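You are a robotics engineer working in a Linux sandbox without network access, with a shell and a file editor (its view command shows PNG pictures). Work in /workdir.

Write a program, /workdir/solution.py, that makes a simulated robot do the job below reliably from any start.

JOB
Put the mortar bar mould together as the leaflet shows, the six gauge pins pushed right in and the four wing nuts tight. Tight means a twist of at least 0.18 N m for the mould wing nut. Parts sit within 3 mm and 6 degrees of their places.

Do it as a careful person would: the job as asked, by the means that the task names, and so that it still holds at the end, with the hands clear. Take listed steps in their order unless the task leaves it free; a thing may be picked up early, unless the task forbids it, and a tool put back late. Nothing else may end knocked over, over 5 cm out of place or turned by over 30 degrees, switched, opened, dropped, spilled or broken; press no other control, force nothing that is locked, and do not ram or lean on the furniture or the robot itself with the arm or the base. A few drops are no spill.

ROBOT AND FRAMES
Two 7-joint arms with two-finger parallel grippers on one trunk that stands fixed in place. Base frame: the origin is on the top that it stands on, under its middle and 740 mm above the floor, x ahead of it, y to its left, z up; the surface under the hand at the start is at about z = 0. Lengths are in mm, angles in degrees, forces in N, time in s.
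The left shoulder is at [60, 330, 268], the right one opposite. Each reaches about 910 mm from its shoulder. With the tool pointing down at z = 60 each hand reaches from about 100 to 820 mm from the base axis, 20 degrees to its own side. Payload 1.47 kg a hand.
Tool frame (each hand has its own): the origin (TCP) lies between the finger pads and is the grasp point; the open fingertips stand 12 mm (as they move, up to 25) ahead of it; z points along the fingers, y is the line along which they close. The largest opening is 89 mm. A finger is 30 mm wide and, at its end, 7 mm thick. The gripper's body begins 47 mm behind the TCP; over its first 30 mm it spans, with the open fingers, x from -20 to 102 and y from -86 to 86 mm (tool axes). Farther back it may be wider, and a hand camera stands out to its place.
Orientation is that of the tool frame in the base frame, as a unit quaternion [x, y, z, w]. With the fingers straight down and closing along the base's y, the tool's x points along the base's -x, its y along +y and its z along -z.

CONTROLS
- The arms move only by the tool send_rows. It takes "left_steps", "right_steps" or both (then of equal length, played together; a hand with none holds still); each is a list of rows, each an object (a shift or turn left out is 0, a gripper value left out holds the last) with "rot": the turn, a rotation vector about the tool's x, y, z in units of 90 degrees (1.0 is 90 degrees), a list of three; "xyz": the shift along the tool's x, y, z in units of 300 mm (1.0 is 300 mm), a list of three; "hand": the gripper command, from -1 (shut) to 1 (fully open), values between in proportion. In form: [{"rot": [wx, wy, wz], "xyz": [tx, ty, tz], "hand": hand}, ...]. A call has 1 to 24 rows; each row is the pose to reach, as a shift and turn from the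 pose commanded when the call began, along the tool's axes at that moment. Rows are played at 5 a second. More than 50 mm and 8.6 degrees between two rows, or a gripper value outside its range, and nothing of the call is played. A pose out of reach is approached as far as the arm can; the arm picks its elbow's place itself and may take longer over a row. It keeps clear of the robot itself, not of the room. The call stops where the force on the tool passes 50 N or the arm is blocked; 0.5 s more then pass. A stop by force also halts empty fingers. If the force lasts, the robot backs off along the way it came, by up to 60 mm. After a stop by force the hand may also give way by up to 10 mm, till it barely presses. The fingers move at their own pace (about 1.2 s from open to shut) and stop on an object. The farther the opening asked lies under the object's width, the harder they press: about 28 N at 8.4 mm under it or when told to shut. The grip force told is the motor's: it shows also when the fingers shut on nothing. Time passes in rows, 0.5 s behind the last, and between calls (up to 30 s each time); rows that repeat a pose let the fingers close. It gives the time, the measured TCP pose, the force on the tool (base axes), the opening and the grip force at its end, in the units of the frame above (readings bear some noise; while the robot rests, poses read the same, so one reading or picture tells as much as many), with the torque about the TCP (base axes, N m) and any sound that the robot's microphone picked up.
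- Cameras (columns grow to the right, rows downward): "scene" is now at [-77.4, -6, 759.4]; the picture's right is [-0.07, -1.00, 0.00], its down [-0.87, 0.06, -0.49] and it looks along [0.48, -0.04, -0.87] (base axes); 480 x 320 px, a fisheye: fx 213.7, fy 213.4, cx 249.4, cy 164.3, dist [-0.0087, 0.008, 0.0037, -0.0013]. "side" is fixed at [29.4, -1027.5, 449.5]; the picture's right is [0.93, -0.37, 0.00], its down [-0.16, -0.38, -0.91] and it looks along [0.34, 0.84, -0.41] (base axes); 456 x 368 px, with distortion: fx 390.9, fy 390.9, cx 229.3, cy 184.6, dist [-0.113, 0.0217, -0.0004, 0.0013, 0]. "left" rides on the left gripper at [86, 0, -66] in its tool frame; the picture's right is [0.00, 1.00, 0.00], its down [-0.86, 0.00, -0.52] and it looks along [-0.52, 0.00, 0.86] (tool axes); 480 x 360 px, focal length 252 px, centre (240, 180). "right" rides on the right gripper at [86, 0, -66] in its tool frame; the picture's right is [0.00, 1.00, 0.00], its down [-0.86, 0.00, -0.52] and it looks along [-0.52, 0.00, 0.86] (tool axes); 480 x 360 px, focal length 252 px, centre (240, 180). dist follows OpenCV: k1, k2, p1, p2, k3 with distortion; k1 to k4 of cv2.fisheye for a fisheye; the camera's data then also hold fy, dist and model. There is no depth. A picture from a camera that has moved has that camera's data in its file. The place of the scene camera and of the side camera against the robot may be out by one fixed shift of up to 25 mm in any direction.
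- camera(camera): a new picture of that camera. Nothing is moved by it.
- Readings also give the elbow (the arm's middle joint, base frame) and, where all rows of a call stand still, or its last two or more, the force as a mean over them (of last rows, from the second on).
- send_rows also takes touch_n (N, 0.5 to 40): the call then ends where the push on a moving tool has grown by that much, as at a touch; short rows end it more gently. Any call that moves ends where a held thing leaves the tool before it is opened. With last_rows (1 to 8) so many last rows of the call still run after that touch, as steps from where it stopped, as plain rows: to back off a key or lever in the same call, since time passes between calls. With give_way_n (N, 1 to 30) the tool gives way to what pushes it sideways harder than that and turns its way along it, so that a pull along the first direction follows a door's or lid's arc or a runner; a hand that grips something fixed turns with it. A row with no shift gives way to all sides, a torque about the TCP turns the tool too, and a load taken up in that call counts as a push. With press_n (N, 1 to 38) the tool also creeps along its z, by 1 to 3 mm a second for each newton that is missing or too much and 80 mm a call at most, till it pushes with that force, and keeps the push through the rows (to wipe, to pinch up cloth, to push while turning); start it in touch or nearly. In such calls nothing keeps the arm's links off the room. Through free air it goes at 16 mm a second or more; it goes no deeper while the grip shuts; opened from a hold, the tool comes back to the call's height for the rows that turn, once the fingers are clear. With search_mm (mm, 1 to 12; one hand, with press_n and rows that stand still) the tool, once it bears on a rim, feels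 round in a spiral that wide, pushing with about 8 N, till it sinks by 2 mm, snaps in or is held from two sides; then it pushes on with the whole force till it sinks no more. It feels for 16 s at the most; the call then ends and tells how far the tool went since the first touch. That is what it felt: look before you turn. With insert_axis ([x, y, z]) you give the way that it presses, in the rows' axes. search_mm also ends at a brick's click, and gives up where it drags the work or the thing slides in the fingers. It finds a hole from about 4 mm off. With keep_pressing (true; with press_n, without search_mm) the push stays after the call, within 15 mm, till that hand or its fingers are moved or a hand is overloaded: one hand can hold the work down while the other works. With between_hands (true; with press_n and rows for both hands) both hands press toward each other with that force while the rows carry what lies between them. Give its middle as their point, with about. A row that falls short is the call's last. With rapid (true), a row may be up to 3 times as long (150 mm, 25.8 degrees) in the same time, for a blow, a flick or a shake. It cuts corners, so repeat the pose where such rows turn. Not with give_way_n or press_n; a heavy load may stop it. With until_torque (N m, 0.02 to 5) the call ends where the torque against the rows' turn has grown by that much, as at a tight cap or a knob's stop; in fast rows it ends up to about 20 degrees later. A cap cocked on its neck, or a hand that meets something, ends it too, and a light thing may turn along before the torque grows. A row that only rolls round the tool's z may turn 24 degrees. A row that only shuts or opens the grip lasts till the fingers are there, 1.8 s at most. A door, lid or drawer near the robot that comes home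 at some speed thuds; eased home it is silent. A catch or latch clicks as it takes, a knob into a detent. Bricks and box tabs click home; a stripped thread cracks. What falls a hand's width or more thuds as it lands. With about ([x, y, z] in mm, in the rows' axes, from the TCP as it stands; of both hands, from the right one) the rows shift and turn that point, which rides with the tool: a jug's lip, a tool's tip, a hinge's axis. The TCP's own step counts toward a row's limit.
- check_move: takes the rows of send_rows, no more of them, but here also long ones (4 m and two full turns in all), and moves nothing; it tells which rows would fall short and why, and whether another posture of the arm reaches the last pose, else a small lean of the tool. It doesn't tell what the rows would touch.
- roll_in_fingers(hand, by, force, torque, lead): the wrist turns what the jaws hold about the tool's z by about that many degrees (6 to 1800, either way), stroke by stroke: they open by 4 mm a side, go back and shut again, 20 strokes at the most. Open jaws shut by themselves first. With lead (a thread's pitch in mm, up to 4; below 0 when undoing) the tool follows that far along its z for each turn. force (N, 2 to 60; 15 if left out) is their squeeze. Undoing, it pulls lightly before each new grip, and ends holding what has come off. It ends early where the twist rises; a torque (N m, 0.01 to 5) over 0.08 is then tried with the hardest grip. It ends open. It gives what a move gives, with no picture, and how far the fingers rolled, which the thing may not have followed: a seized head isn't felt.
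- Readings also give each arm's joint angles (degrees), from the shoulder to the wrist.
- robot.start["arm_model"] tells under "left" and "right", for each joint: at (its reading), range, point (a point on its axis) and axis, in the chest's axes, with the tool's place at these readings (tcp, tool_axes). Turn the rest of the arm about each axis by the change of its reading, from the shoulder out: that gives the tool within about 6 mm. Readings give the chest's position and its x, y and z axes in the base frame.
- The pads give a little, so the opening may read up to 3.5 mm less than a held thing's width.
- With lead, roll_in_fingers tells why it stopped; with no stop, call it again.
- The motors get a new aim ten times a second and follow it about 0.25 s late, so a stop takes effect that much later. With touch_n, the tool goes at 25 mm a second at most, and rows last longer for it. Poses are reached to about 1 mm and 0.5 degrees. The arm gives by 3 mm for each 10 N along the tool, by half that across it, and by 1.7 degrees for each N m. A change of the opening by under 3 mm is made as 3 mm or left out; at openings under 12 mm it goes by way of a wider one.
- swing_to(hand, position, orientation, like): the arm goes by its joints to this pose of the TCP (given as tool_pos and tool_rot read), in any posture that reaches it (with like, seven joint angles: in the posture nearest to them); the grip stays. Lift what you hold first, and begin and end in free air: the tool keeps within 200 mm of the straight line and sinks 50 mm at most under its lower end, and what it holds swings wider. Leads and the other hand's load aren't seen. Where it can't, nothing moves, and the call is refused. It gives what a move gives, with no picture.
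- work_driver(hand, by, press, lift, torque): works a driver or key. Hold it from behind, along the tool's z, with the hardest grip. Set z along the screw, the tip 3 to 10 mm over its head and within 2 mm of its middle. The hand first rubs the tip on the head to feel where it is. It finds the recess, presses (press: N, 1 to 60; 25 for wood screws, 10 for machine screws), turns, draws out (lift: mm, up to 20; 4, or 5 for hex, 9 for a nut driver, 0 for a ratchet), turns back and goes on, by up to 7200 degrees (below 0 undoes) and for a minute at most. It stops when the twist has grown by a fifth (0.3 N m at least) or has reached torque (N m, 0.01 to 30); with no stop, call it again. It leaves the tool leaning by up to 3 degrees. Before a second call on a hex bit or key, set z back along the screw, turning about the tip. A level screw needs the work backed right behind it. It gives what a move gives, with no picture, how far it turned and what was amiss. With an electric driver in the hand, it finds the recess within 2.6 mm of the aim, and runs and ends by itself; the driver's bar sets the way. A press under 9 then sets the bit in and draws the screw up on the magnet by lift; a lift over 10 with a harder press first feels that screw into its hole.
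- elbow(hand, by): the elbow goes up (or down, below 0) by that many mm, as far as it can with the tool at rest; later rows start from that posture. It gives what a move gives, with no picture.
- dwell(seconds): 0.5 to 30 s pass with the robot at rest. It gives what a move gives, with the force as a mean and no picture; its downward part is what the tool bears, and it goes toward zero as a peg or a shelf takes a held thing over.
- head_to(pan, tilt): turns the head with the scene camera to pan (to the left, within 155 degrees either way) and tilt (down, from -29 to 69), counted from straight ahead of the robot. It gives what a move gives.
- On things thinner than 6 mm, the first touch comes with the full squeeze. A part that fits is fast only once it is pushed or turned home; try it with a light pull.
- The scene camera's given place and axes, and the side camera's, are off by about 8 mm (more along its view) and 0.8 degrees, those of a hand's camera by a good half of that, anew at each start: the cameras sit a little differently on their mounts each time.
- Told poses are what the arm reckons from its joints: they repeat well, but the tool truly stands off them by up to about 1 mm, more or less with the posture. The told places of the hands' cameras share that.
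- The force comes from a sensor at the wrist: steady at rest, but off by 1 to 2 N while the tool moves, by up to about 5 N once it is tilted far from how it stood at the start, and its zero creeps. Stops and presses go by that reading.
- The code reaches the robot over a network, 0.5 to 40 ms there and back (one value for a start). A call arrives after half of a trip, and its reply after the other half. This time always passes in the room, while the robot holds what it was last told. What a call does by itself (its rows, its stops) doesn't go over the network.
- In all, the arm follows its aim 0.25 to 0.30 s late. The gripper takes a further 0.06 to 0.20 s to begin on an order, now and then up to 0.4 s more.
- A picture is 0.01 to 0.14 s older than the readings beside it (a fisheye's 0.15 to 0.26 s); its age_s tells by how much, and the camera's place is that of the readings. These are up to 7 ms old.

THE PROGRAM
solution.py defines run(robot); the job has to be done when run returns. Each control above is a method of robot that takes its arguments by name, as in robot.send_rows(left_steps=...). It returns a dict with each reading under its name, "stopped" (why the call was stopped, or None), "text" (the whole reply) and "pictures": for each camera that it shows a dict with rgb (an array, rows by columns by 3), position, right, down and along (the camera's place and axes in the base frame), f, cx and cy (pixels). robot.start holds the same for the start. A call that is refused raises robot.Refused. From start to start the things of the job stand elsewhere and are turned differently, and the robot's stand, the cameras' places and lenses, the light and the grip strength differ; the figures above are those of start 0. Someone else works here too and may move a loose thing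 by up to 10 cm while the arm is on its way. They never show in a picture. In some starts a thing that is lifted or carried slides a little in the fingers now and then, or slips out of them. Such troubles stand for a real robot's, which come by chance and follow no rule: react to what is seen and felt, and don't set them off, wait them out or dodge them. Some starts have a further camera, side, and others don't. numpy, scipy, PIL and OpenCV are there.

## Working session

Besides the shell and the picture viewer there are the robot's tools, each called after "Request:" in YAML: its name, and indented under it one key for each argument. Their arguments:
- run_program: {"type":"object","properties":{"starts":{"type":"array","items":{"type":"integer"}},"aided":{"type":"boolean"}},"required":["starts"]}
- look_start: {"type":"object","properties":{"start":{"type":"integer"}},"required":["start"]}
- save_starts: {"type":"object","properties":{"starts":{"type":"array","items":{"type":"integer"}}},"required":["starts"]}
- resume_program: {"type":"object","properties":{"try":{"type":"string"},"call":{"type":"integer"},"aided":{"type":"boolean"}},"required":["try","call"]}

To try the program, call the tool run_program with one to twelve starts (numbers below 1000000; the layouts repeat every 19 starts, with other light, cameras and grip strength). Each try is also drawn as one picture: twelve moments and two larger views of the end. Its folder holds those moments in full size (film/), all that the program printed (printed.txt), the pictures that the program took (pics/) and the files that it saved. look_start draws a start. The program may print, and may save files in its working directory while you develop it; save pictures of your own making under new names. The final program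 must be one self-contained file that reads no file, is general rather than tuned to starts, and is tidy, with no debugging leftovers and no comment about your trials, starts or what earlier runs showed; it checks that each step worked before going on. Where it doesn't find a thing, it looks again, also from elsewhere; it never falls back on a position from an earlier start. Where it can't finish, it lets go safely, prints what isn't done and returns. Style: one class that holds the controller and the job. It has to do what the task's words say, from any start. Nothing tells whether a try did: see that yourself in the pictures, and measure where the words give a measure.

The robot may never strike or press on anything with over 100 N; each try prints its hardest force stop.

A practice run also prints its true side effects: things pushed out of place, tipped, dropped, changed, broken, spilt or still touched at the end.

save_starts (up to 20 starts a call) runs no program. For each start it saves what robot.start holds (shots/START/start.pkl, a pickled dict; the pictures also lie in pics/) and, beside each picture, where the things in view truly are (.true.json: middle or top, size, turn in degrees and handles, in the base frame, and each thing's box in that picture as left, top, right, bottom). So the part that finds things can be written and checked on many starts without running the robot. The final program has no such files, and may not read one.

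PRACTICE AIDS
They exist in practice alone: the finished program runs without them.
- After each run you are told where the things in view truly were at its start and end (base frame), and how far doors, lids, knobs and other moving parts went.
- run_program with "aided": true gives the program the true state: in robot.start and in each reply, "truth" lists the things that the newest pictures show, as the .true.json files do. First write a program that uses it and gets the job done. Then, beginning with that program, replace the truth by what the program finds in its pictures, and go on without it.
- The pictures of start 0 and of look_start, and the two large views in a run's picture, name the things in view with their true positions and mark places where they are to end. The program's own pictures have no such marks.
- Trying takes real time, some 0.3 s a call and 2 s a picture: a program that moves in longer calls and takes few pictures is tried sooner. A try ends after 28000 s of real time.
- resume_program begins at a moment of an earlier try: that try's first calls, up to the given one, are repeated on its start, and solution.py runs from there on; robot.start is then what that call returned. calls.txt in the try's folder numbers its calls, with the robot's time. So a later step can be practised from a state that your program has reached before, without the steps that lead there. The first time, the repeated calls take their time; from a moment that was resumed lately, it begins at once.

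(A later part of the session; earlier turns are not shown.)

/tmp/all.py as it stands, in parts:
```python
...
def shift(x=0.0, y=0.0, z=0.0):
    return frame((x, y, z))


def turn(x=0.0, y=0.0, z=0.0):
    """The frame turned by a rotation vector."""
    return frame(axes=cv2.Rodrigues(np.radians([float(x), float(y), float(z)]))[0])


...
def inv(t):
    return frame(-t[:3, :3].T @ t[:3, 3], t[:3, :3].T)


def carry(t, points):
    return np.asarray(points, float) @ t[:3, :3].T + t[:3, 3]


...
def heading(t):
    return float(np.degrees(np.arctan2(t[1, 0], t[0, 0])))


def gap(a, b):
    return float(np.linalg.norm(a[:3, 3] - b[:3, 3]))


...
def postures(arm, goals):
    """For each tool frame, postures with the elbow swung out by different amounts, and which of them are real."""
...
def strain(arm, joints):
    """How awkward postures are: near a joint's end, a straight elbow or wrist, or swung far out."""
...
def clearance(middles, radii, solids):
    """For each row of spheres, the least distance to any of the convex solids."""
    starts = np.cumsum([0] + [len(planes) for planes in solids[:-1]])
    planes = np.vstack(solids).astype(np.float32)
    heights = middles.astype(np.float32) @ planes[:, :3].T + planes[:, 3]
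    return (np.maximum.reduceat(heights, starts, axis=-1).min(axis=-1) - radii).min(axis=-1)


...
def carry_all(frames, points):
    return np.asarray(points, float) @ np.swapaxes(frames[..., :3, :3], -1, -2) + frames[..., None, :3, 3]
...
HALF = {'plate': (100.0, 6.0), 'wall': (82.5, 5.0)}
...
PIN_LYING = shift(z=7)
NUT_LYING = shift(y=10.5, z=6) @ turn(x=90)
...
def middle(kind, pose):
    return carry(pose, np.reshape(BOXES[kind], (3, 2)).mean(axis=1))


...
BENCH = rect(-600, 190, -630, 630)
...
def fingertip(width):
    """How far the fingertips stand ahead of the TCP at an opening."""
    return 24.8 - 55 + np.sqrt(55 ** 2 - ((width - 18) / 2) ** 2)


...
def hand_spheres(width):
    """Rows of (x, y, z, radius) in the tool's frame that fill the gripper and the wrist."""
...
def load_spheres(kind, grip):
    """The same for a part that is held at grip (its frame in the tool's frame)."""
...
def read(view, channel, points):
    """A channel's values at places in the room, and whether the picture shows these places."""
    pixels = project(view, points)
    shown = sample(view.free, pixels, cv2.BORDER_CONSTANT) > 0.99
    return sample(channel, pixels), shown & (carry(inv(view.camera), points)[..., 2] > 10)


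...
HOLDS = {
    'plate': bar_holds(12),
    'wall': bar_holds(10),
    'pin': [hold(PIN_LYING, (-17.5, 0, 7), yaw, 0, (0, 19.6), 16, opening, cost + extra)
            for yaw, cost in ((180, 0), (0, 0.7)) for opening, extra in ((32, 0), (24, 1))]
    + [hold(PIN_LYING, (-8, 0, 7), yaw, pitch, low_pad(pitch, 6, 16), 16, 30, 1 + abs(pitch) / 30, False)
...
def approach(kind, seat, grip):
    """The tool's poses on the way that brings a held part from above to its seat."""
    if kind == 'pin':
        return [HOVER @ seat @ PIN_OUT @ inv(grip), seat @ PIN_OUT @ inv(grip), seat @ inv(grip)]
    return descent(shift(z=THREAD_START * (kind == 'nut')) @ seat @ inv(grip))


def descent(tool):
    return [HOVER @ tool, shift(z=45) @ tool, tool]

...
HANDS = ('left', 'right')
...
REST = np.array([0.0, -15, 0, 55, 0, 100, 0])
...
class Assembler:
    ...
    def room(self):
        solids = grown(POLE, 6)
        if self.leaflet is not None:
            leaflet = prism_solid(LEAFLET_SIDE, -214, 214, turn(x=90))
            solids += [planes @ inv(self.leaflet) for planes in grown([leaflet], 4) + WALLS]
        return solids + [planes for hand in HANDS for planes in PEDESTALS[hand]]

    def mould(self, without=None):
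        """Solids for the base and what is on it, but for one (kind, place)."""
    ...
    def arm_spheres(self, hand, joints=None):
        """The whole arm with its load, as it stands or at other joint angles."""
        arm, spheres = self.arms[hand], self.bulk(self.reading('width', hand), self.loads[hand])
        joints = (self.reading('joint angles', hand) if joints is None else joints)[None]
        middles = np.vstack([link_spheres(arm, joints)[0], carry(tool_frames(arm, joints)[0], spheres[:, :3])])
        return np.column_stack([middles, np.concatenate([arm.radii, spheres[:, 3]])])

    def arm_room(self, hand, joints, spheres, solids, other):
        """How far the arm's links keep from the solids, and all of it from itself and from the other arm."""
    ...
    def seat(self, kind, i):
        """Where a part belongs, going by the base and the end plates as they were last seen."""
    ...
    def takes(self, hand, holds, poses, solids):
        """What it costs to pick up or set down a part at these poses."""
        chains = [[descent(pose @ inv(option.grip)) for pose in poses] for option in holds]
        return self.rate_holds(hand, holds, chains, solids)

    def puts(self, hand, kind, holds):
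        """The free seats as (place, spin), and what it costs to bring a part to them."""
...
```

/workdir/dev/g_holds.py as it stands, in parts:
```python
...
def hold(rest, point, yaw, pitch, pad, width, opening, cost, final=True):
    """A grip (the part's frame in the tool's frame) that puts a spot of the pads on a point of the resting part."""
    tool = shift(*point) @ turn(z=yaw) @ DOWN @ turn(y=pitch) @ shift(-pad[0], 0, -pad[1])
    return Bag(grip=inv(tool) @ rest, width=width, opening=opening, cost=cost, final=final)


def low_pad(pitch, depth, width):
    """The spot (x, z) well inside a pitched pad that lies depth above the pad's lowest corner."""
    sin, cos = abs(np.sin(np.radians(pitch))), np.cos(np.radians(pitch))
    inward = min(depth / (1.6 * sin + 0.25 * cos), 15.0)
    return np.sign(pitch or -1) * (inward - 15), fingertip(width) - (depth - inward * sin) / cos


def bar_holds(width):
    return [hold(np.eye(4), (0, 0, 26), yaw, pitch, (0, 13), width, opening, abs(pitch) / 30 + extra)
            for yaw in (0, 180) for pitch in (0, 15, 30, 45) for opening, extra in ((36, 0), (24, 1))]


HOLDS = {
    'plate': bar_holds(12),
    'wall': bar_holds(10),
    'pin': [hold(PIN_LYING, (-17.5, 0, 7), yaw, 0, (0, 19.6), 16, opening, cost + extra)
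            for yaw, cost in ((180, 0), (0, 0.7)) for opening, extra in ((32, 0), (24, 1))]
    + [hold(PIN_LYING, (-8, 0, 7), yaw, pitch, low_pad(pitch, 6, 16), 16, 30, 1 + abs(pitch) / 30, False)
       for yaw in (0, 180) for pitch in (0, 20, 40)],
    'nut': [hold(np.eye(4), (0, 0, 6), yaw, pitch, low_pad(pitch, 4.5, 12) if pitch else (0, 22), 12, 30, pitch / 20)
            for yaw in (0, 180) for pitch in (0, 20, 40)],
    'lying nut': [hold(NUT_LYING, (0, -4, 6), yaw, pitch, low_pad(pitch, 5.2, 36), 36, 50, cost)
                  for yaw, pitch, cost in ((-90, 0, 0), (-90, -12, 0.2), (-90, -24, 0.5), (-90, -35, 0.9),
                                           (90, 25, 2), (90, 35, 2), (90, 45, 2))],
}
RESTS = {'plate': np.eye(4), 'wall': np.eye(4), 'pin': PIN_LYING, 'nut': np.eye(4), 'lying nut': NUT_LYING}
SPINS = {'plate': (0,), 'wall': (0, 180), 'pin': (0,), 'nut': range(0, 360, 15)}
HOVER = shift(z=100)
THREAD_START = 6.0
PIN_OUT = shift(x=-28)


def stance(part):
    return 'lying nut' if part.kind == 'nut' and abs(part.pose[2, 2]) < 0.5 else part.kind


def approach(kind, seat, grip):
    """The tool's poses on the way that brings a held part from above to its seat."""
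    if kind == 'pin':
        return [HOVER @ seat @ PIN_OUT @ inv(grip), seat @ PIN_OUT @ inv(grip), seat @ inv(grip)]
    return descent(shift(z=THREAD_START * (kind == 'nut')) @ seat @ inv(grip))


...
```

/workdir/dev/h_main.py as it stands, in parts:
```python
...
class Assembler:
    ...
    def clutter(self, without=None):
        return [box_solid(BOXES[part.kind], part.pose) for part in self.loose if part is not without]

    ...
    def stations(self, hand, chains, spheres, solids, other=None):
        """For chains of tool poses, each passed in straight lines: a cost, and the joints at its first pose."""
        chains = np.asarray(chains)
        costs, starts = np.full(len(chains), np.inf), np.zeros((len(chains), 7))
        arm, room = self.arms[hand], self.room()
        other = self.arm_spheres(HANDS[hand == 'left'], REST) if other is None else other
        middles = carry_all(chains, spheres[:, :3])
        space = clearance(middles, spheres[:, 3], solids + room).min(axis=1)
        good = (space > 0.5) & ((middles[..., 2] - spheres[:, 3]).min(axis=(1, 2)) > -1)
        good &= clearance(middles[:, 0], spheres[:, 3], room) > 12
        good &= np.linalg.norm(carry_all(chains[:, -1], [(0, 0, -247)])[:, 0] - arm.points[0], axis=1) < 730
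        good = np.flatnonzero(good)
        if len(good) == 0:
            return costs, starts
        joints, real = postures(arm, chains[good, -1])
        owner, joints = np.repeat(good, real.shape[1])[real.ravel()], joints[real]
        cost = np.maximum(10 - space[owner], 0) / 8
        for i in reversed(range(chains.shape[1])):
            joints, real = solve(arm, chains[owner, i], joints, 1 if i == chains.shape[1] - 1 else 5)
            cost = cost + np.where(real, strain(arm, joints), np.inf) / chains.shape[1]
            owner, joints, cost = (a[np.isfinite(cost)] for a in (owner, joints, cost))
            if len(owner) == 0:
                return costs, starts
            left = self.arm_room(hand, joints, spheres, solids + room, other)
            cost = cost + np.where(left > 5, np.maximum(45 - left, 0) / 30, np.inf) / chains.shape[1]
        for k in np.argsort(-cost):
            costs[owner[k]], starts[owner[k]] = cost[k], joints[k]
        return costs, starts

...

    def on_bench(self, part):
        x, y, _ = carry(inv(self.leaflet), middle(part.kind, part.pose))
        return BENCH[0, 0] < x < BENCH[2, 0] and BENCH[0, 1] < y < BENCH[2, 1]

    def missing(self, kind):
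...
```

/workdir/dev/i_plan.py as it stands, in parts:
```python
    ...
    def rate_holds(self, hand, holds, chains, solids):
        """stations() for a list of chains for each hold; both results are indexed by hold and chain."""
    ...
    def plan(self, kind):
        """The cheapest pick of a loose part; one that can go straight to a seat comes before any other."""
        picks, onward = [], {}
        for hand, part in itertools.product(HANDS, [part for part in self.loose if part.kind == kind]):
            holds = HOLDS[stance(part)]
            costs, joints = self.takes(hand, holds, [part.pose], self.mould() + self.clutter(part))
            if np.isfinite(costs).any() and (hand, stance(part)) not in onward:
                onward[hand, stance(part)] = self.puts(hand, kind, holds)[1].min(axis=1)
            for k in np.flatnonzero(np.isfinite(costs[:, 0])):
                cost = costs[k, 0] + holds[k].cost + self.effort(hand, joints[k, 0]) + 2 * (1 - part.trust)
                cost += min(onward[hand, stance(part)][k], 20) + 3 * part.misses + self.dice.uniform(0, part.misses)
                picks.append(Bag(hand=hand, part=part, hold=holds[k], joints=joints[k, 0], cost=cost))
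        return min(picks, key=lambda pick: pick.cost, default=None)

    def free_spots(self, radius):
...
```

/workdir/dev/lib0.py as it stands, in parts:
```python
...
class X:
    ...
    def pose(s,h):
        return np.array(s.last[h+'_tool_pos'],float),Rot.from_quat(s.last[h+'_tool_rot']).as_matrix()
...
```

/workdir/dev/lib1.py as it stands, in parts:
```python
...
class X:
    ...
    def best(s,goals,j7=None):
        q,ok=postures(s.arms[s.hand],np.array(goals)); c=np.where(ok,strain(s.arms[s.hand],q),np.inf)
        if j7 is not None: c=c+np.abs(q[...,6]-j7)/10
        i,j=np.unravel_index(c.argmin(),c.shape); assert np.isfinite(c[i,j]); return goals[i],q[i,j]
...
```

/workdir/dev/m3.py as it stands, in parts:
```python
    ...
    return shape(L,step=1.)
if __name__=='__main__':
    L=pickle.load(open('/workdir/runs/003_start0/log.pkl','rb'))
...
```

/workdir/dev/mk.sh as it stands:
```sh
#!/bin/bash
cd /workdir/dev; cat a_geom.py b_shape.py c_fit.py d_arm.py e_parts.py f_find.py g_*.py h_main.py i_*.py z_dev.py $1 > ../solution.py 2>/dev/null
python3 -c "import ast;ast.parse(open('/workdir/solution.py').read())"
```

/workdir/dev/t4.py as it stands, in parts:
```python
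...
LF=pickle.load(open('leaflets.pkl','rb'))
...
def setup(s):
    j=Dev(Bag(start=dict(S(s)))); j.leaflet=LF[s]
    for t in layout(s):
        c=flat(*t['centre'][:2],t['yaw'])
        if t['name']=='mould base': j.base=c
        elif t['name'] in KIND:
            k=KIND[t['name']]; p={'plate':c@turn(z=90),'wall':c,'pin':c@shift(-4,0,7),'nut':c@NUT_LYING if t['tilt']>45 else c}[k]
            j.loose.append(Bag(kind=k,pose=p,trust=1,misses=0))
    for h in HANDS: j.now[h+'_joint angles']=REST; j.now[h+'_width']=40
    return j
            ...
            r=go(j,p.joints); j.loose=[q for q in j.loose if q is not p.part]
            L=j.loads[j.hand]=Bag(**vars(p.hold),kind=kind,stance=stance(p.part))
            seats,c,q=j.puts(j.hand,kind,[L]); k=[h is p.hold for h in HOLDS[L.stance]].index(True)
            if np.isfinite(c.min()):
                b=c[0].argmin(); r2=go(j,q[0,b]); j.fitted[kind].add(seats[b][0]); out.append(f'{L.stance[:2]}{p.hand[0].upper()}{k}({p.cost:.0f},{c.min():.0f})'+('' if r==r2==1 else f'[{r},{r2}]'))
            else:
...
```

```bash
cd /workdir/dev; sed -n '1,/^def go/p' t4.py | head -n -1 > t4lib.py; cat > t5.py <<'E'
from t4lib import *
def why(j,hand,chain,opening,solids):
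    chain=np.array(chain); sp=hand_spheres(opening); m=carry_all(chain,sp[:,:3]); room=j.room()
    a=[clearance(m,sp[:,3],solids).min(),clearance(m,sp[:,3],room[:3]).min(),clearance(m,sp[:,3],room[3:6]).min(),clearance(m,sp[:,3],room[6:]).min(),clearance(m[:1],sp[:,3],room).min(),(m[...,2]-sp[:,3]).min()]
    arm=j.arms[hand]; q,real=postures(arm,chain[-1:]); q=q[0]; st=np.where(real[0],strain(arm,q),np.inf)
    other=j.arm_spheres(HANDS[hand=='left'],REST)
    return f'stuff/pole/leaf/ped/hover/floor {np.round(a)} strain {np.round(st,1)} room {np.round(j.arm_room(hand,q,sp,solids+room,other))} q {q[0].round()}'
if __name__=='__main__':
  for s,xy in ((1,(93,41)),(9,(100,-16)),(15,(58,59)),(16,(77,71))):
    j=setup(s); p=min(j.loose,key=lambda p:np.linalg.norm(p.pose[:2,3]-xy)); j.loose=[p]; print(s,heading(p.pose))
    for hand in HANDS:
      for k in (0,2,8,10): print('  ',hand,k,why(j,hand,descent(p.pose@inv(HOLDS['wall'][k].grip)),36,j.mould()))
  for s in (5,10):
    j=setup(s); j.loose=[]; j.fitted.update(plate={0,1},wall={0,1,2,3})
    for hand in HANDS:
        seats,c,_=j.puts(hand,'pin',HOLDS['pin'][:4]); print(s,hand,c.min(axis=0))
        for i in np.flatnonzero(~np.isfinite(c.min(axis=0))):
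            if hand=='left':
              for k in (0,2): print('   ',i,j.seat('pin',i)[:2,3],why(j,hand,approach('pin',j.seat('pin',i),HOLDS['pin'][k].grip),32,j.mould(('pin',i))))
E
python3 t5.py
```

```text
1 97.0
   left 0 stuff/pole/leaf/ped/hover/floor [191. -18. 136. 115.  -8.  14.] strain [inf inf 4.2 2.4 inf 4.  2.3] room [-12. -11.  -9.  -7. -14. -30. -50.] q [  83.  -10.    0.  165.   -0.   24. -180.]
   left 2 stuff/pole/leaf/ped/hover/floor [190. -39. 141. 138.  -7.  12.] strain [inf inf inf inf inf inf inf] room [ 25.  25.  25.  25.   7. -16. -34.] q [  83.    0.    0.  151.    0.   43. -180.]
   left 8 stuff/pole/leaf/ped/hover/floor [191. -18. 144. 158.  -8.  14.] strain [1.7 1.8 2.  2.2 1.8 2.  2.2] room [-12. -11.  -9.  -7. -14. -30. -50.] q [ 84. -10.   0. 165.  -0.  24.   1.]
   left 10 stuff/pole/leaf/ped/hover/floor [193.  -8. 133. 125.  -4.  12.] strain [inf inf inf 5.  inf inf 4.9] room [-28. -24. -21. -26. -25. -26. -50.] q [ 83. -14.   0. 178.  -2.   1.   2.]
   right 0 stuff/pole/leaf/ped/hover/floor [191. -18. 136. 115.  -8.  14.] strain [0.4 0.6 1.  1.6 0.6 1.  2.5] room [58. 61. 66. 80. 55. 50. 34.] q [ 85.   4.   0. 149.  -0.  27. -12.]
   right 2 stuff/pole/leaf/ped/hover/floor [190. -39. 141. 138.  -7.  12.] strain [inf inf inf inf inf inf inf] room [54. 56. 58. 62. 52. 50. 40.] q [ 89.   1.   0. 161.  28.   4. -36.]
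   right 8 stuff/pole/leaf/ped/hover/floor [191. -18. 144. 158.  -8.  14.] strain [3.  inf inf inf 2.6 2.3 2.5] room [58. 61. 66. 80. 55. 50. 34.] q [ 85.   4.   0. 149.  -0.  27. 168.]
   right 10 stuff/pole/leaf/ped/hover/floor [193.  -8. 133. 125.  -4.  12.] strain [inf inf inf 2.4 2.6 1.6 1.9] room [ 45.  45.  45.  45.  45.  43. -16.] q [ 86.  13.   0. 135.  -4.  48. 172.]
9 75.0
   left 0 stuff/pole/leaf/ped/hover/floor [204. -36. 163. 183.  -8.  14.] strain [1.5 1.6 2.1 3.  1.6 2.  3.1] room [72. 72. 73. 74. 72. 72. 71.] q [ 83.   0.   0. 154.   0.  26. 158.]
   left 2 stuff/pole/leaf/ped/hover/floor [208. -26. 153. 149. -10.  12.] strain [2.3 inf inf inf 1.7 1.3 2.2] room [48. 53. 59. 71. 44. 37. 15.] q [ 86.   9.   0. 140.  -7.  45. 166.]
   left 8 stuff/pole/leaf/ped/hover/floor [204. -36. 144. 138.  -8.  14.] strain [0.6 0.7 1.1 1.9 0.7 1.1 2.3] room [72. 72. 73. 74. 72. 72. 71.] q [ 83.   0.   0. 154.   0.  26. -22.]
   left 10 stuff/pole/leaf/ped/hover/floor [200. -34. 164. 162. -10.  12.] strain [inf inf inf inf inf inf inf] room [63. 60. 56. 50. 67. 77. 82.] q [ 88.  -3.   0. 163.  40.   7. -56.]
   right 0 stuff/pole/leaf/ped/hover/floor [204. -36. 163. 183.  -8.  14.] strain [1.1 1.2 1.6 2.1 1.2 1.6 2.1] room [  5.   6.   7.   9.  -1. -24. -42.] q [ 83.  -5.   0. 160.   0.  25.   8.]
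   right 2 stuff/pole/leaf/ped/hover/floor [208. -26. 153. 149. -10.  12.] strain [inf inf inf inf inf inf 5.1] room [ -8.  -8.  -5.  -3.  -7. -18. -42.] q [ 78.  -9.   0. 172. -24.   2.  27.]
   right 8 stuff/pole/leaf/ped/hover/floor [204. -36. 144. 138.  -8.  14.] strain [inf inf inf 5.  4.  3.4 2.5] room [  5.   6.   7.   9.  -1. -24. -42.] q [  83.   -5.    0.  160.    0.   25. -172.]
   right 10 stuff/pole/leaf/ped/hover/floor [200. -34. 164. 162. -10.  12.] strain [inf inf inf 2.8 inf inf inf] room [ 34.  34.  33.  30.  15.  -8. -24.] q [  82.    4.    0.  146.    3.   44. -175.]
15 -47.0
   left 0 stuff/pole/leaf/ped/hover/floor [211. -22. 214. 144.  -0.  14.] strain [2.3 2.3 2.4 2.4 2.3 2.4 2.5] room [83. 81. 73. 57. 85. 90. 52.] q [ 90. -14.   0. 169.   0.  25.  43.]
   left 2 stuff/pole/leaf/ped/hover/floor [234. -24. 212. 124.  -1.  12.] strain [5.2 inf inf 6.  4.1 3.2 3.5] room [55. 50. 44. 37. 65. 74. 25.] q [ 89. -17.   0. 175. -43.  15.  84.]
   left 8 stuff/pole/leaf/ped/hover/floor [256. -22. 214. 134.  -0.  14.] strain [2.3 2.3 2.9 inf 2.3 2.4 2.5] room [83. 81. 73. 57. 85. 90. 52.] q [  90.  -14.    0.  169.    0.   25. -137.]
   left 10 stuff/pole/leaf/ped/hover/floor [218. -32. 214. 144.   0.  12.] strain [0.7 1.1 1.9 4.1 0.6 0.9 1.8] room [75. 72. 68. 58. 78. 83. 92.] q [  85.   -5.    0.  158.   14.   40. -154.]
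   right 0 stuff/pole/leaf/ped/hover/floor [211. -22. 214. 144.  -0.  14.] strain [0.3 0.5 0.9 3.4 0.5 0.8 3.2] room [27. 31. 38. 55. 22. 14. -9.] q [ 90.   7.   0. 146.   0.  28. 137.]
   right 2 stuff/pole/leaf/ped/hover/floor [234. -24. 212. 124.  -1.  12.] strain [0.2 0.9 2.5 inf 0.1 0.6 3.3] room [ 11.  18.  27.  45.   4.  -7. -37.] q [ 95.  13.   0. 134. -13.  45. 152.]
   right 8 stuff/pole/leaf/ped/hover/floor [256. -22. 214. 134.  -0.  14.] strain [0.3 0.5 0.8 1.4 0.5 0.8 3.2] room [27. 31. 38. 55. 22. 14. -9.] q [ 90.   6.   0. 146.   0.  28. -43.]
   right 10 stuff/pole/leaf/ped/hover/floor [218. -32. 214. 144.   0.  12.] strain [2.  2.4 3.1 4.5 2.  2.1 3.4] room [36. 39. 44. 65. 33. 29. 19.] q [ 91.   4.   0. 153.  40.  16. -80.]
16 134.0
   left 0 stuff/pole/leaf/ped/hover/floor [179. -16. 172. 117.  12.  14.] strain [2.7 2.8 3.9 inf 2.7 2.6 2.7] room [76. 73. 70. 60. 81. 53. -4.] q [  86.  -16.    0.  171.    0.   25. -140.]
   left 2 stuff/pole/leaf/ped/hover/floor [150. -20. 172. 126.  10.  12.] strain [1.1 1.6 2.7 inf 0.9 1.  1.8] room [94. 90. 84. 73. 94. 94. 64.] q [  81.   -7.    0.  160.   13.   40. -156.]
   left 8 stuff/pole/leaf/ped/hover/floor [134. -16. 172. 134.  12.  14.] strain [2.7 2.7 2.6 2.7 2.7 2.6 2.7] room [76. 73. 70. 60. 81. 53. -4.] q [ 86. -16.   0. 171.   0.  25.  40.]
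   left 10 stuff/pole/leaf/ped/hover/floor [158. -12. 170. 110.  11.  12.] strain [inf inf inf inf inf 3.7 3.7] room [ 45.  33.  28.  23.  57.  33. -36.] q [ 84. -20.   0. 178. -42.  14.  79.]
   right 0 stuff/pole/leaf/ped/hover/floor [179. -16. 172. 117.  12.  14.] strain [0.3 0.4 0.8 1.4 0.4 0.8 2.6] room [36. 42. 50. 72. 29. 20.  1.] q [ 88.   8.   0. 143.   0.  28. -46.]
   right 2 stuff/pole/leaf/ped/hover/floor [150. -20. 172. 126.  10.  12.] strain [1.7 2.  2.8 inf 1.5 1.5 2.3] room [47. 51. 59. 82. 42. 37. 28.] q [ 87.   6.   0. 150.  38.  18. -83.]
   right 8 stuff/pole/leaf/ped/hover/floor [134. -16. 172. 134.  12.  14.] strain [0.3 0.4 0.8 3.4 0.4 0.8 2.6] room [36. 42. 50. 72. 29. 20.  1.] q [ 88.   8.   0. 143.   0.  28. 134.]
   right 10 stuff/pole/leaf/ped/hover/floor [158. -12. 170. 110.  11.  12.] strain [0.1 0.6 2.1 inf 0.1 0.6 2.7] room [ 29.  34.  34.  34.  21.   7. -48.] q [ 92.  15.   0. 132. -14.  45. 149.]
5 left [1.42 1.27 1.17  inf  inf  inf]
    3 [183.73 256.32] stuff/pole/leaf/ped/hover/floor [  2. 145. 330.  13.  13.  27.] strain [inf inf inf inf inf inf inf] room [ 7.  5.  7. 10.  8. 11. 11.] q [  37.  -90.    0. -164.    0.   74. -124.]
    3 [183.73 256.32] stuff/pole/leaf/ped/hover/floor [  2. 153. 330.  13.  13.  27.] strain [inf inf inf inf inf inf inf] room [ 7.  5.  7. 10.  8. 11. 11.] q [  37.  -90.    0. -164.    0.   74.   56.]
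    4 [200.01 209.05] stuff/pole/leaf/ped/hover/floor [  2. 106. 291.  56.  56.  27.] strain [inf inf inf inf inf inf inf] room [33. 33. 33. 16. 33. 33. 16.] q [  46.  -49.    0. -173.    0.   42. -115.]
    4 [200.01 209.05] stuff/pole/leaf/ped/hover/floor [  2. 106. 291.  56.  56.  27.] strain [inf inf inf inf inf inf inf] room [33. 33. 33. 16. 33. 33. 16.] q [  46.  -49.    0. -173.    0.   42.   65.]
    5 [216.29 161.77] stuff/pole/leaf/ped/hover/floor [  2.  63. 251.  91.  76.  27.] strain [inf inf 3.6 4.  inf 3.6 3.6] room [43. 37. 33. 36. 41. 55. 49.] q [  51.  -30.    0.  178.   -0.   32. -110.]
    5 [216.29 161.77] stuff/pole/leaf/ped/hover/floor [  2.  63. 251.  91.  76.  27.] strain [inf inf 3.6 3.6 inf 3.6 3.6] room [43. 37. 33. 36. 41. 55. 49.] q [ 51. -30.   0. 178.  -0.  32.  70.]
5 right [ inf  inf 1.03  inf  inf 1.21]
10 left [ inf  inf  inf 1.18 1.24 1.3 ]
    0 [200.78 194.16] stuff/pole/leaf/ped/hover/floor [  2.  98. 333.  62.  62.  27.] strain [inf inf inf inf inf inf inf] room [33. 33. 33. 23. 33. 33. 23.] q [  48.  -45.    0. -175.   -0.   40. -125.]
    0 [200.78 194.16] stuff/pole/leaf/ped/hover/floor [  2.  98. 301.  62.  62.  27.] strain [inf inf inf inf inf inf inf] room [33. 33. 33. 23. 33. 33. 23.] q [  48.  -45.    0. -175.   -0.   40.   55.]
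    1 [194.69 243.79] stuff/pole/leaf/ped/hover/floor [  2. 148. 339.  25.  25.  27.] strain [inf inf inf inf inf inf inf] room [25. 25. 19. 13. 25. 19. 12.] q [  37.  -72.    0. -167.   -0.   59. -136.]
    1 [194.69 243.79] stuff/pole/leaf/ped/hover/floor [  2. 148. 307.  25.  25.  27.] strain [inf inf inf inf inf inf inf] room [25. 25. 19. 13. 25. 19. 12.] q [  37.  -72.    0. -167.   -0.   59.   44.]
    2 [188.59 293.42] stuff/pole/leaf/ped/hover/floor [  2. 197. 345. -18. -14.  27.] strain [inf inf inf inf inf inf inf] room [-17. -17. -18. -22. -17. -16. -19.] q [  19. -136.    0. -157.   -0.  113. -154.]
    2 [188.59 293.42] stuff/pole/leaf/ped/hover/floor [  2. 197. 313.  -8.   1.  27.] strain [inf inf inf inf inf inf inf] room [-17. -17. -18. -22. -17. -16. -19.] q [  19. -136.    0. -157.   -0.  113.   26.]
10 right [ inf  inf  inf 1.03 1.68  inf]
```

```bash
cd /workdir/dev; python3 - <<'E'
s=open('g_holds.py').read()
a=s.index('def bar_holds'); b=s.index('RESTS =')
s=s[:a]+'''def bar_holds(width):
    return [hold(np.eye(4), (0, 0, 26), yaw, pitch, (0, 13), width, opening, abs(pitch) / 30 + extra)
            for yaw in (0, 180) for pitch in (0, 15, -15, 30, 45) for opening, extra in ((36, 0), (24, 1))]


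def pin_holds():
    """By the head; a hold that is to push the pin home leaves the shoulder free."""
    ways = [(-17.5, 180, 0, 0), (-17.5, 0, 0, 0.7), (-14.5, 180, 15, 1.5), (-14.5, 0, -15, 2)]
    holds = [hold(PIN_LYING, (x, 0, 7), yaw, pitch, low_pad(pitch, 5.2, 16), 16, opening, cost + extra)
             for x, yaw, pitch, cost in ways for opening, extra in ((32, 0), (24, 1))]
    return holds + [hold(PIN_LYING, (-8, 0, 7), yaw, pitch, low_pad(pitch, 6, 16), 16, 32, 1 + abs(pitch) / 30, False)
                    for yaw in (0, 180) for pitch in (0, 20, -20, 40)]


def lying_nut_holds():
    """By the wing tips, so that pitching the tool stands the nut up; the others only serve to move it."""
    ways = [(-90, 0, 0), (-90, -12, 0.2), (-90, -24, 0.5), (-90, -35, 0.9), (90, 25, 2), (90, 35, 2), (90, 45, 2)]
    holds = [hold(NUT_LYING, (0, -4, 6), yaw, pitch, low_pad(pitch, 5.2, 36), 36, 50, cost) for yaw, pitch, cost in ways]
    holds += [hold(NUT_LYING, (0, -4, 6), yaw, pitch, low_pad(pitch, 5.2, 36), 36, 50, 1 + abs(pitch) / 30, False)
              for yaw, pitch in ((90, 0), (90, -20), (-90, 20), (-90, 40))]
    return holds + [hold(NUT_LYING, (0, 0, 6), yaw, 0, (0, 19.6), 21, 34, 2, False) for yaw in (0, 180)]


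HOLDS = {
    'plate': bar_holds(12), 'wall': bar_holds(10), 'pin': pin_holds(), 'lying nut': lying_nut_holds(),
    'nut': [hold(np.eye(4), (0, 0, 6), yaw, pitch, low_pad(pitch, 4.5 if pitch else 2.8, 12), 12, 30, abs(pitch) / 20)
            for yaw in (0, 180) for pitch in (0, 20, -20, 40)],
}
'''+s[b:]
s=s.replace("inward = min(depth / (1.6 * sin + 0.25 * cos), 15.0)","inward = min(depth / (1.6 * sin + 0.25 * cos), 15.0) if pitch else 15.0").replace("np.sign(pitch or -1)","np.sign(pitch)").replace("shift(x=-28)","shift(x=-27)")
open('g_holds.py','w').write(s)
s=open('h_main.py').read()
s=s.replace("good &= clearance(middles[:, 0], spheres[:, 3], room) > 12","good &= clearance(middles[:, 0], spheres[:, 3], room) > 5")
open('h_main.py','w').write(s)
E
cat > t6.py <<'E'
from t5 import *
for k in (4,6):
    g=HOLDS['pin'][k].grip; t=inv(g); tip=fingertip(16); print(carry(t,[(15,0,tip),(-15,0,tip),(15,0,tip-27),(-15,0,tip-27)]))
for s in (5,10):
    j=setup(s); j.loose=[]; j.fitted.update(plate={0,1},wall={0,1,2,3})
    for hand in HANDS:
        seats,c,_=j.puts(hand,'pin',HOLDS['pin'][:8]); print(s,hand,c.min(axis=0),c.argmin(axis=0))
    for i in ((3,4) if s==5 else (0,1,2)):
        for k in (0,4): print('   ',i,j.seat('pin',i)[:2,3],why(j,'right',approach('pin',j.seat('pin',i),HOLDS['pin'][k].grip)[:2],32,j.mould(('pin',i))))
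for s,xy in ((0,(485,-72)),(1,(324,176)),(2,(476,77)),(2,(467,-190)),(4,(530,76)),(4,(545,-155)),(7,(526,-117)),(8,(497,212)),(13,(515,190)),(14,(484,102)),(16,(403,62)),(16,(588,-88)),(17,(465,123))):
    j=setup(s); p=min(j.loose,key=lambda p:np.linalg.norm(p.pose[:2,3]-xy)); j.loose=[q for q in j.loose if q.kind=='nut']; j.fitted.update(plate={0,1},wall={0,1,2,3},pin=set(range(6)))
    print(s,stance(p),carry(inv(j.leaflet),middle('nut',p.pose))[:2].round(),carry(inv(j.base),middle('nut',p.pose))[:2].round(),round(heading(inv(j.leaflet)@p.pose)),[np.flatnonzero(np.isfinite(j.takes(h,HOLDS[stance(p)],[p.pose],j.mould()+j.clutter(p))[0][:,0])).tolist() for h in HANDS])
E
python3 t6.py
```

```text
[[-36.66   0.     2.56]
 [ -7.68  -0.    -5.2 ]
 [-29.67  -0.    28.64]
 [ -0.69  -0.    20.88]]
[[ -7.68  -0.    -5.2 ]
 [-36.66   0.     2.56]
 [ -0.69   0.    20.88]
 [-29.67   0.    28.64]]
5 left [1.42 1.27 1.18  inf  inf 2.96] [0 0 0 0 0 5]
5 right [1.35 1.1  1.03  inf 1.36 1.16] [5 5 0 0 7 5]
    3 [183.73 256.32] stuff/pole/leaf/ped/hover/floor [ 19. 146. 340.  14.  14.  27.] strain [0.  0.1 0.6 1.4 0.1 0.6 1.6] room [-26. -26. -26. -26. -26. -26. -45.] q [  82.   33.    0.  102.   -0.   45. -117.]
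    3 [183.73 256.32] stuff/pole/leaf/ped/hover/floor [ 17. 157. 341.  26.  26.  27.] strain [0.  0.1 0.6 1.4 0.1 0.6 2. ] room [ 22.  22.  22.  22.  19.   9. -11.] q [  77.   38.    0.   91.   15.   59. -130.]
    4 [200.01 209.05] stuff/pole/leaf/ped/hover/floor [ 19. 106. 301.  56.  56.  27.] strain [0.  0.1 0.6 1.4 0.1 0.6 2.1] room [  8.   8.   8.   8.   8.  -4. -45.] q [  79.   26.    0.  113.   -0.   41. -120.]
    4 [200.01 209.05] stuff/pole/leaf/ped/hover/floor [ 18. 110. 302.  59.  59.  27.] strain [0.  0.1 0.6 1.4 0.1 0.8 2.7] room [46. 46. 46. 43. 32. 11. -7.] q [  75.   31.    0.  103.   15.   55. -134.]
10 left [ inf  inf  inf 1.18 1.24 1.3 ] [0 0 0 0 0 0]
10 right [1.35  inf  inf 1.03 1.1  1.96] [7 0 0 0 5 5]
    0 [200.78 194.16] stuff/pole/leaf/ped/hover/floor [ 19.  98. 356.  62.  62.  27.] strain [0.  0.1 0.6 1.4 0.1 0.6 1.4] room [ 10.  10.  10.  10.  10.  10. -47.] q [  79.   25.    0.  115.    0.   40. -108.]
    0 [200.78 194.16] stuff/pole/leaf/ped/hover/floor [ 17. 100. 346.  68.  69.  27.] strain [0.  0.1 0.6 1.4 0.1 0.6 1.6] room [53. 53. 53. 46. 53. 53.  5.] q [  74.   29.    0.  108.   18.   51. -125.]
    1 [194.69 243.79] stuff/pole/leaf/ped/hover/floor [ 19. 148. 362.  26.  26.  27.] strain [0.  0.1 0.6 1.4 0.1 0.6 1.4] room [-17. -17. -17. -17. -17. -17. -40.] q [  81.   33.    0.  102.    0.   45. -106.]
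    1 [194.69 243.79] stuff/pole/leaf/ped/hover/floor [ 18. 149. 352.  30.  35.  27.] strain [0.  0.1 0.6 1.4 0.1 0.6 1.4] room [34. 34. 34. 34. 32. 22. -7.] q [  76.   36.    0.   95.   17.   55. -122.]
    2 [188.59 293.42] stuff/pole/leaf/ped/hover/floor [ 19. 197. 368. -18. -14.  27.] strain [0.  0.1 0.6 1.4 0.1 0.6 1.4] room [-22. -22. -22. -22. -31. -44. -55.] q [  82.   41.    0.   88.    0.   51. -105.]
    2 [188.59 293.42] stuff/pole/leaf/ped/hover/floor [ 17. 199. 358. -13.   9.  27.] strain [0.  0.1 0.6 1.4 0.1 0.6 1.4] room [ 21.  29.  29.  27.  11.   2. -20.] q [  78.   45.    0.   80.   16.   61. -118.]
0 lying nut [-81.  12.] [  40. -161.] -139 [[0, 2, 4, 7, 8, 9, 11, 12], [0, 2, 4, 7, 8, 9, 10, 11, 12]]
1 lying nut [-38. 131.] [141. 129.] 90 [[7, 12], [7, 8, 9, 11, 12]]
2 lying nut [-26. 173.] [208. 105.] 161 [[], []]
2 lying nut [ -34. -114.] [ 131. -172.] 2 [[12], [12]]
4 lying nut [-33. 151.] [  85. -224.] 162 [[11], [11]]
4 lying nut [-33. -86.] [-142. -156.] -114 [[0, 4], [0, 4]]
7 nut [-53. -95.] [-144.  113.] -91 [[1, 2, 3, 5, 6], [1, 2, 3, 5, 6, 7]]
8 lying nut [-25. 239.] [-249.  197.] 89 [[10, 11, 12], [10, 11, 12]]
13 lying nut [-34. 170.] [-195.  151.] -41 [[5, 8, 9, 12], [5, 12]]
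14 lying nut [-109.  151.] [-138. -115.] -54 [[0, 1, 4, 7, 8, 9, 10], [0, 1, 4, 7, 8, 9]]
16 nut [-10. 144.] [ 137. -134.] -78 [[], []]
16 lying nut [ -7. -88.] [ -90. -181.] -121 [[], []]
17 lying nut [-46. 177.] [148. 204.] 96 [[7, 8, 9, 10, 11, 12], [7, 8, 9, 10, 11, 12]]
```

```bash
cd /workdir/dev; cat > t6.py <<'E'
from t5 import *
for s,i in ((5,3),(10,1),(10,2)):
    j=setup(s); j.loose=[]; j.fitted.update(plate={0,1},wall={0,1,2,3})
    for k in (4,6):
        c=approach('pin',j.seat('pin',i),HOLDS['pin'][k].grip)
        for n in (1,2,3): print('   ',s,i,k,n,why(j,'right',c[n-1:n],32,j.mould(('pin',i))))
E
python3 t6.py | cut -c1-220
```

```text
    5 3 4 1 stuff/pole/leaf/ped/hover/floor [ 62. 157. 391.  26.  26. 127.] strain [0.  0.1 0.6 1.4 0.1 0.6 1.5] room [-36. -36. -36. -36. -36. -36. -36.] q [  77.   31.    0.   86.   13.   71. -127.]
    5 3 4 2 stuff/pole/leaf/ped/hover/floor [ 17. 157. 341.  26.  26.  27.] strain [0.  0.1 0.6 1.4 0.1 0.6 2. ] room [ 22.  22.  22.  22.  19.   9. -11.] q [  77.   38.    0.   91.   15.   59. -130.]
    5 3 4 3 stuff/pole/leaf/ped/hover/floor [  1. 166. 331.  39.  39.  27.] strain [0.  0.1 0.6 1.4 0.1 0.7 2. ] room [ 46.  47.  47.  32.  36.  25. -15.] q [  75.   41.    0.   86.   14.   62. -132.]
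    5 3 6 1 stuff/pole/leaf/ped/hover/floor [ 62. 157. 388.  26.  26. 127.] strain [0.  0.1 0.6 1.4 0.1 0.6 1.4] room [-15. -15. -15. -15. -15. -15. -15.] q [77. 31.  0. 86. 13. 71. 53.]
    5 3 6 2 stuff/pole/leaf/ped/hover/floor [ 17. 157. 339.  26.  26.  27.] strain [0.  0.1 0.6 1.4 0.1 0.6 1.4] room [ 22.  22.  22.  22.  19.   9. -11.] q [77. 38.  0. 91. 15. 59. 50.]
    5 3 6 3 stuff/pole/leaf/ped/hover/floor [  1. 166. 329.  39.  39.  27.] strain [0.  0.1 0.6 1.4 0.1 0.6 1.4] room [ 46.  47.  47.  32.  35.  25. -15.] q [75. 41.  0. 87. 14. 62. 48.]
    10 1 4 1 stuff/pole/leaf/ped/hover/floor [ 65. 149. 402.  35.  35. 127.] strain [0.  0.1 0.6 1.4 0.1 0.6 1.4] room [-40. -40. -40. -40. -40. -40. -40.] q [  76.   28.    0.   91.   15.   67. -118.]
    10 1 4 2 stuff/pole/leaf/ped/hover/floor [ 18. 149. 352.  30.  30.  27.] strain [0.  0.1 0.6 1.4 0.1 0.6 1.4] room [34. 34. 34. 34. 32. 22. -7.] q [  76.   36.    0.   95.   17.   55. -122.]
    10 1 4 3 stuff/pole/leaf/ped/hover/floor [  1. 153. 329.  42.  42.  27.] strain [0.  0.1 0.6 1.4 0.1 0.6 1.4] room [ 50.  50.  50.  34.  50.  41. -10.] q [  74.   38.    0.   92.   16.   57. -123.]
    10 1 6 1 stuff/pole/leaf/ped/hover/floor [ 65. 149. 355.  44.  44. 127.] strain [0.  0.1 0.6 1.4 0.1 0.6 1.4] room [-8. -8. -8. -8. -8. -8. -8.] q [76. 28.  0. 91. 15. 67. 62.]
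    10 1 6 2 stuff/pole/leaf/ped/hover/floor [ 18. 149. 305.  30.  30.  27.] strain [0.  0.1 0.6 1.4 0.1 0.6 1.4] room [34. 34. 34. 34. 32. 22. -7.] q [76. 36.  0. 95. 17. 55. 58.]
    10 1 6 3 stuff/pole/leaf/ped/hover/floor [  1. 153. 282.  53.  53.  27.] strain [0.  0.1 0.6 1.4 0.1 0.6 1.4] room [ 59.  59.  59.  34.  51.  41. -10.] q [74. 38.  0. 92. 16. 57. 57.]
    10 2 4 1 stuff/pole/leaf/ped/hover/floor [ 62. 199. 408.   9.   9. 127.] strain [0.  0.1 0.6 1.4 0.1 0.6 1.4] room [-51. -51. -51. -51. -51. -51. -51.] q [  77.   38.    0.   75.   15.   73. -115.]
    10 2 4 2 stuff/pole/leaf/ped/hover/floor [ 17. 199. 358. -13. -13.  27.] strain [0.  0.1 0.6 1.4 0.1 0.6 1.4] room [ 21.  29.  29.  27.  11.   2. -20.] q [  78.   45.    0.   80.   16.   61. -118.]
    10 2 4 3 stuff/pole/leaf/ped/hover/floor [  1. 202. 335.  -5.  -5.  27.] strain [0.  0.1 0.6 1.4 0.1 0.6 1.4] room [43. 47. 47. 25. 34. 25. -9.] q [  75.   47.    0.   76.   16.   63. -120.]
    10 2 6 1 stuff/pole/leaf/ped/hover/floor [ 62. 199. 361.  13.  13. 127.] strain [0.  0.1 0.6 1.4 0.1 0.6 1.4] room [-13. -13. -13. -13. -13. -13. -13.] q [77. 38.  0. 75. 15. 73. 65.]
    10 2 6 2 stuff/pole/leaf/ped/hover/floor [ 17. 199. 311.  13.  13.  27.] strain [0.  0.1 0.6 1.4 0.1 0.6 1.4] room [ 21.  29.  29.  27.  11.   2. -20.] q [78. 45.  0. 80. 16. 61. 62.]
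    10 2 6 3 stuff/pole/leaf/ped/hover/floor [  1. 202. 288.  28.  28.  27.] strain [0.  0.1 0.6 1.4 0.1 0.6 1.4] room [43. 55. 49. 25. 33. 25. -9.] q [75. 47.  0. 76. 16. 63. 60.]
```

```bash
cd /workdir/dev; python3 - <<'E'
s=open('g_holds.py').read()
s=s.replace('''    return [hold(np.eye(4), (0, 0, 26), yaw, pitch, (0, 13), width, opening, abs(pitch) / 30 + extra)
            for yaw in (0, 180) for pitch in (0, 15, -15, 30, 45) for opening, extra in ((36, 0), (24, 1))]
''','''    """Over the middle, where a bar hangs level; with the camera dipped it sees the bar's near end best."""
    ways = [(-12, 0), (0, 0.7), (15, 1.2), (30, 1.4), (45, 2.2)]
    return [hold(np.eye(4), (0, 0, 26), yaw, pitch, (0, 13), width, opening, cost + extra)
            for yaw in (0, 180) for pitch, cost in ways for opening, extra in ((36, 0), (24, 1))]


def drag_holds(kind):
    """Near either end of a bar: good for sliding it along the bench only."""
    length, half = HALF[kind]
    return [hold(np.eye(4), (share * length, 0, 24), yaw, pitch, (0, 13), 2 * half, 28, abs(pitch) / 30)
            for share in (-0.8, -0.45, 0.45, 0.8) for yaw in (0, 180) for pitch in (0, 20, -20)]
''')
s=s.replace('''        return [HOVER @ seat @ PIN_OUT @ inv(grip), seat @ PIN_OUT @ inv(grip), seat @ inv(grip)]
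''','''        return [seat @ step @ inv(grip) for step in (shift(20, 0, 72), shift(z=32) @ PIN_OUT, PIN_OUT, np.eye(4))]
''')
open('g_holds.py','w').write(s)
s=open('i_plan.py').read()
s+='''
    def plan_drag(self, part):
        """A way to slide a bar from a spot where its middle can't be reached to one where it can."""
        solids, body = self.mould() + self.clutter(part), load_spheres(part.kind, np.eye(4))
        slides = []
        for length, yaw in itertools.product((50, 90, 140), range(0, 360, 30)):
            slide = turn(z=yaw)[:3, 0] * length
            swept = np.array([shift(*share * slide) @ part.pose for share in np.linspace(0.1, 1, 10)])
            space = clearance(carry_all(swept, body[:, :3]), body[:, 3], solids + self.room())
            if space.min() > 3 and space[-1] > 15 and self.on_bench(Bag(kind=part.kind, pose=swept[-1]), 110):
                slides.append(swept[-1])
        drags, holds = [], drag_holds(part.kind)
        if slides:
            onward = np.min([self.takes(hand, HOLDS[part.kind], slides, solids)[0].min(axis=0) for hand in HANDS], axis=0)
            for hand in HANDS:
                chains = [[descent(part.pose @ inv(option.grip)) + descent(end @ inv(option.grip))[::-1]
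                           for end in slides] for option in holds]
                costs, joints = self.rate_holds(hand, holds, chains, solids)
                costs += onward + [gap(end, part.pose) / 100 for end in slides] + np.array([[o.cost] for o in holds])
                k, n = np.unravel_index(costs.argmin(), costs.shape)
                drags.append(Bag(hand=hand, part=part, hold=holds[k], joints=joints[k, n], cost=costs[k, n],
                                 slide=slides[n][:3, 3] - part.pose[:3, 3]))
        return min((drag for drag in drags if np.isfinite(drag.cost)), key=lambda drag: drag.cost, default=None)
'''
s=s.replace("joints=joints[k, 0], cost=cost))","joints=joints[k, 0], cost=cost, slide=None))")
s=s.replace("""        return min(picks, key=lambda pick: pick.cost, default=None)
""","""        if not picks and kind in HALF:
            picks = [drag for drag in (self.plan_drag(part) for part in self.loose if part.kind == kind) if drag]
        return min(picks, key=lambda pick: pick.cost, default=None)
""")
open('i_plan.py','w').write(s)
s=open('h_main.py').read()
s=s.replace('''    def on_bench(self, part):
        x, y, _ = carry(inv(self.leaflet), middle(part.kind, part.pose))
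        return BENCH[0, 0] < x < BENCH[2, 0] and BENCH[0, 1] < y < BENCH[2, 1]
''','''    def on_bench(self, part, margin=0.0):
        spot = carry(inv(self.leaflet), middle(part.kind, part.pose))[:2]
        return bool(np.all((spot > BENCH[0] + margin) & (spot < BENCH[2] - margin)))
''')
open('h_main.py','w').write(s)
s=open('t4.py').read()
s=s.replace("""            L=j.loads""","""            if p.slide is not None:
                p.part.pose=shift(*p.slide)@p.part.pose; j.loose.append(p.part); out.append(f'DRAG{p.hand[0]}({p.cost:.0f},{p.slide.round()})[{r}]'); continue
            L=j.loads""")
s=s.replace("j.leaflet=LF[s]","j.leaflet=LF[s]@shift(x=10)").replace("if r==r2==1 else","if 'NOROUTE' not in (r,r2) else")
open('t4.py','w').write(s)
E
(OMP_NUM_THREADS=1 timeout 550 python3 t4.py 0 1 2 3 4 5 6 7 8 9 > /tmp/a.txt 2>&1 &  sleep 1; OMP_NUM_THREADS=1 timeout 550 python3 t4.py 10 11 12 13 14 15 16 17 18 > /tmp/b.txt 2>&1; wait); cat /tmp/a.txt /tmp/b.txt | sed -E 's/ (pl|wa|pi|nu|ly)[LR][0-9]+\([0-9],[0-9]\)( |$)/ . /g; s/ (pl|wa|pi|nu|ly)[LR][0-9]+\([0-9],[0-9]\)( |$)/ . /g'
```

```text
0 25s . . . . . . . . . . . . . . . RELAY-lyL7(22,2) . 
1 21s . . . . . NOPICK wall [array([93., 41.])] . . . . . RELAY-piL15(23,1) . . . . NOPICK nut [array([324.18, 176.5 ])]
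2 33s . . . . . . . . . . . RELAY-piR15(26,1) . . . . RELAY-lyR11(23,2) . 
3 24s . . . . . RELAY-waL8(25,0) . . . . . . . . . . . 
4 27s . . . . . . . . . . . . . . . RELAY-lyR9(22,2) . 
5 13s . . . . . . . . . . . NOPICK pin [] . . . . 
6 22s . . . . . . . . . . . . . . . . 
7 24s . . . . . . . . . . . . . . . NOPICK nut [array([ 526., -117.])]
8 17s . . . . . . . . . . . . . . . . 
9 23s . . . . . NOPICK wall [array([100., -16.])] . . . . . NOPICK pin [] . . . RELAY-lyL0(21,2) . 
10 34s . RELAY-plL0(21,0) . . . . . . . . . RELAY-piL0(21,3) . NOPICK pin [array([600.68, 436.56])] . . . . 
11 24s . . . . . . . . . . RELAY-piR14(23,1) . NOPICK pin [] . . . . 
12 17s . . . . waR10(2,0)[NOROUTE,NOROUTE] . . . . . NOPICK pin [] . . . . 
13 22s . . . . . . . . . . . . . . . . 
14 20s . . . . . . . . . . . . . . . . 
15 21s . . . . . DRAGr(2,[90.  0.  0.])[1] . . . . . . . . . . . 
16 18s . . . . . DRAGr(1,[50.  0.  0.])[NOROUTE] . . . . . . . . . NOPICK nut [array([403.,  62.]), array([588.04, -87.93])]
17 26s . . . . . . . . . . . . . . . RELAY-lyR7(21,1) . 
18 14s . . . . . . . . . . . . . . . . 
```

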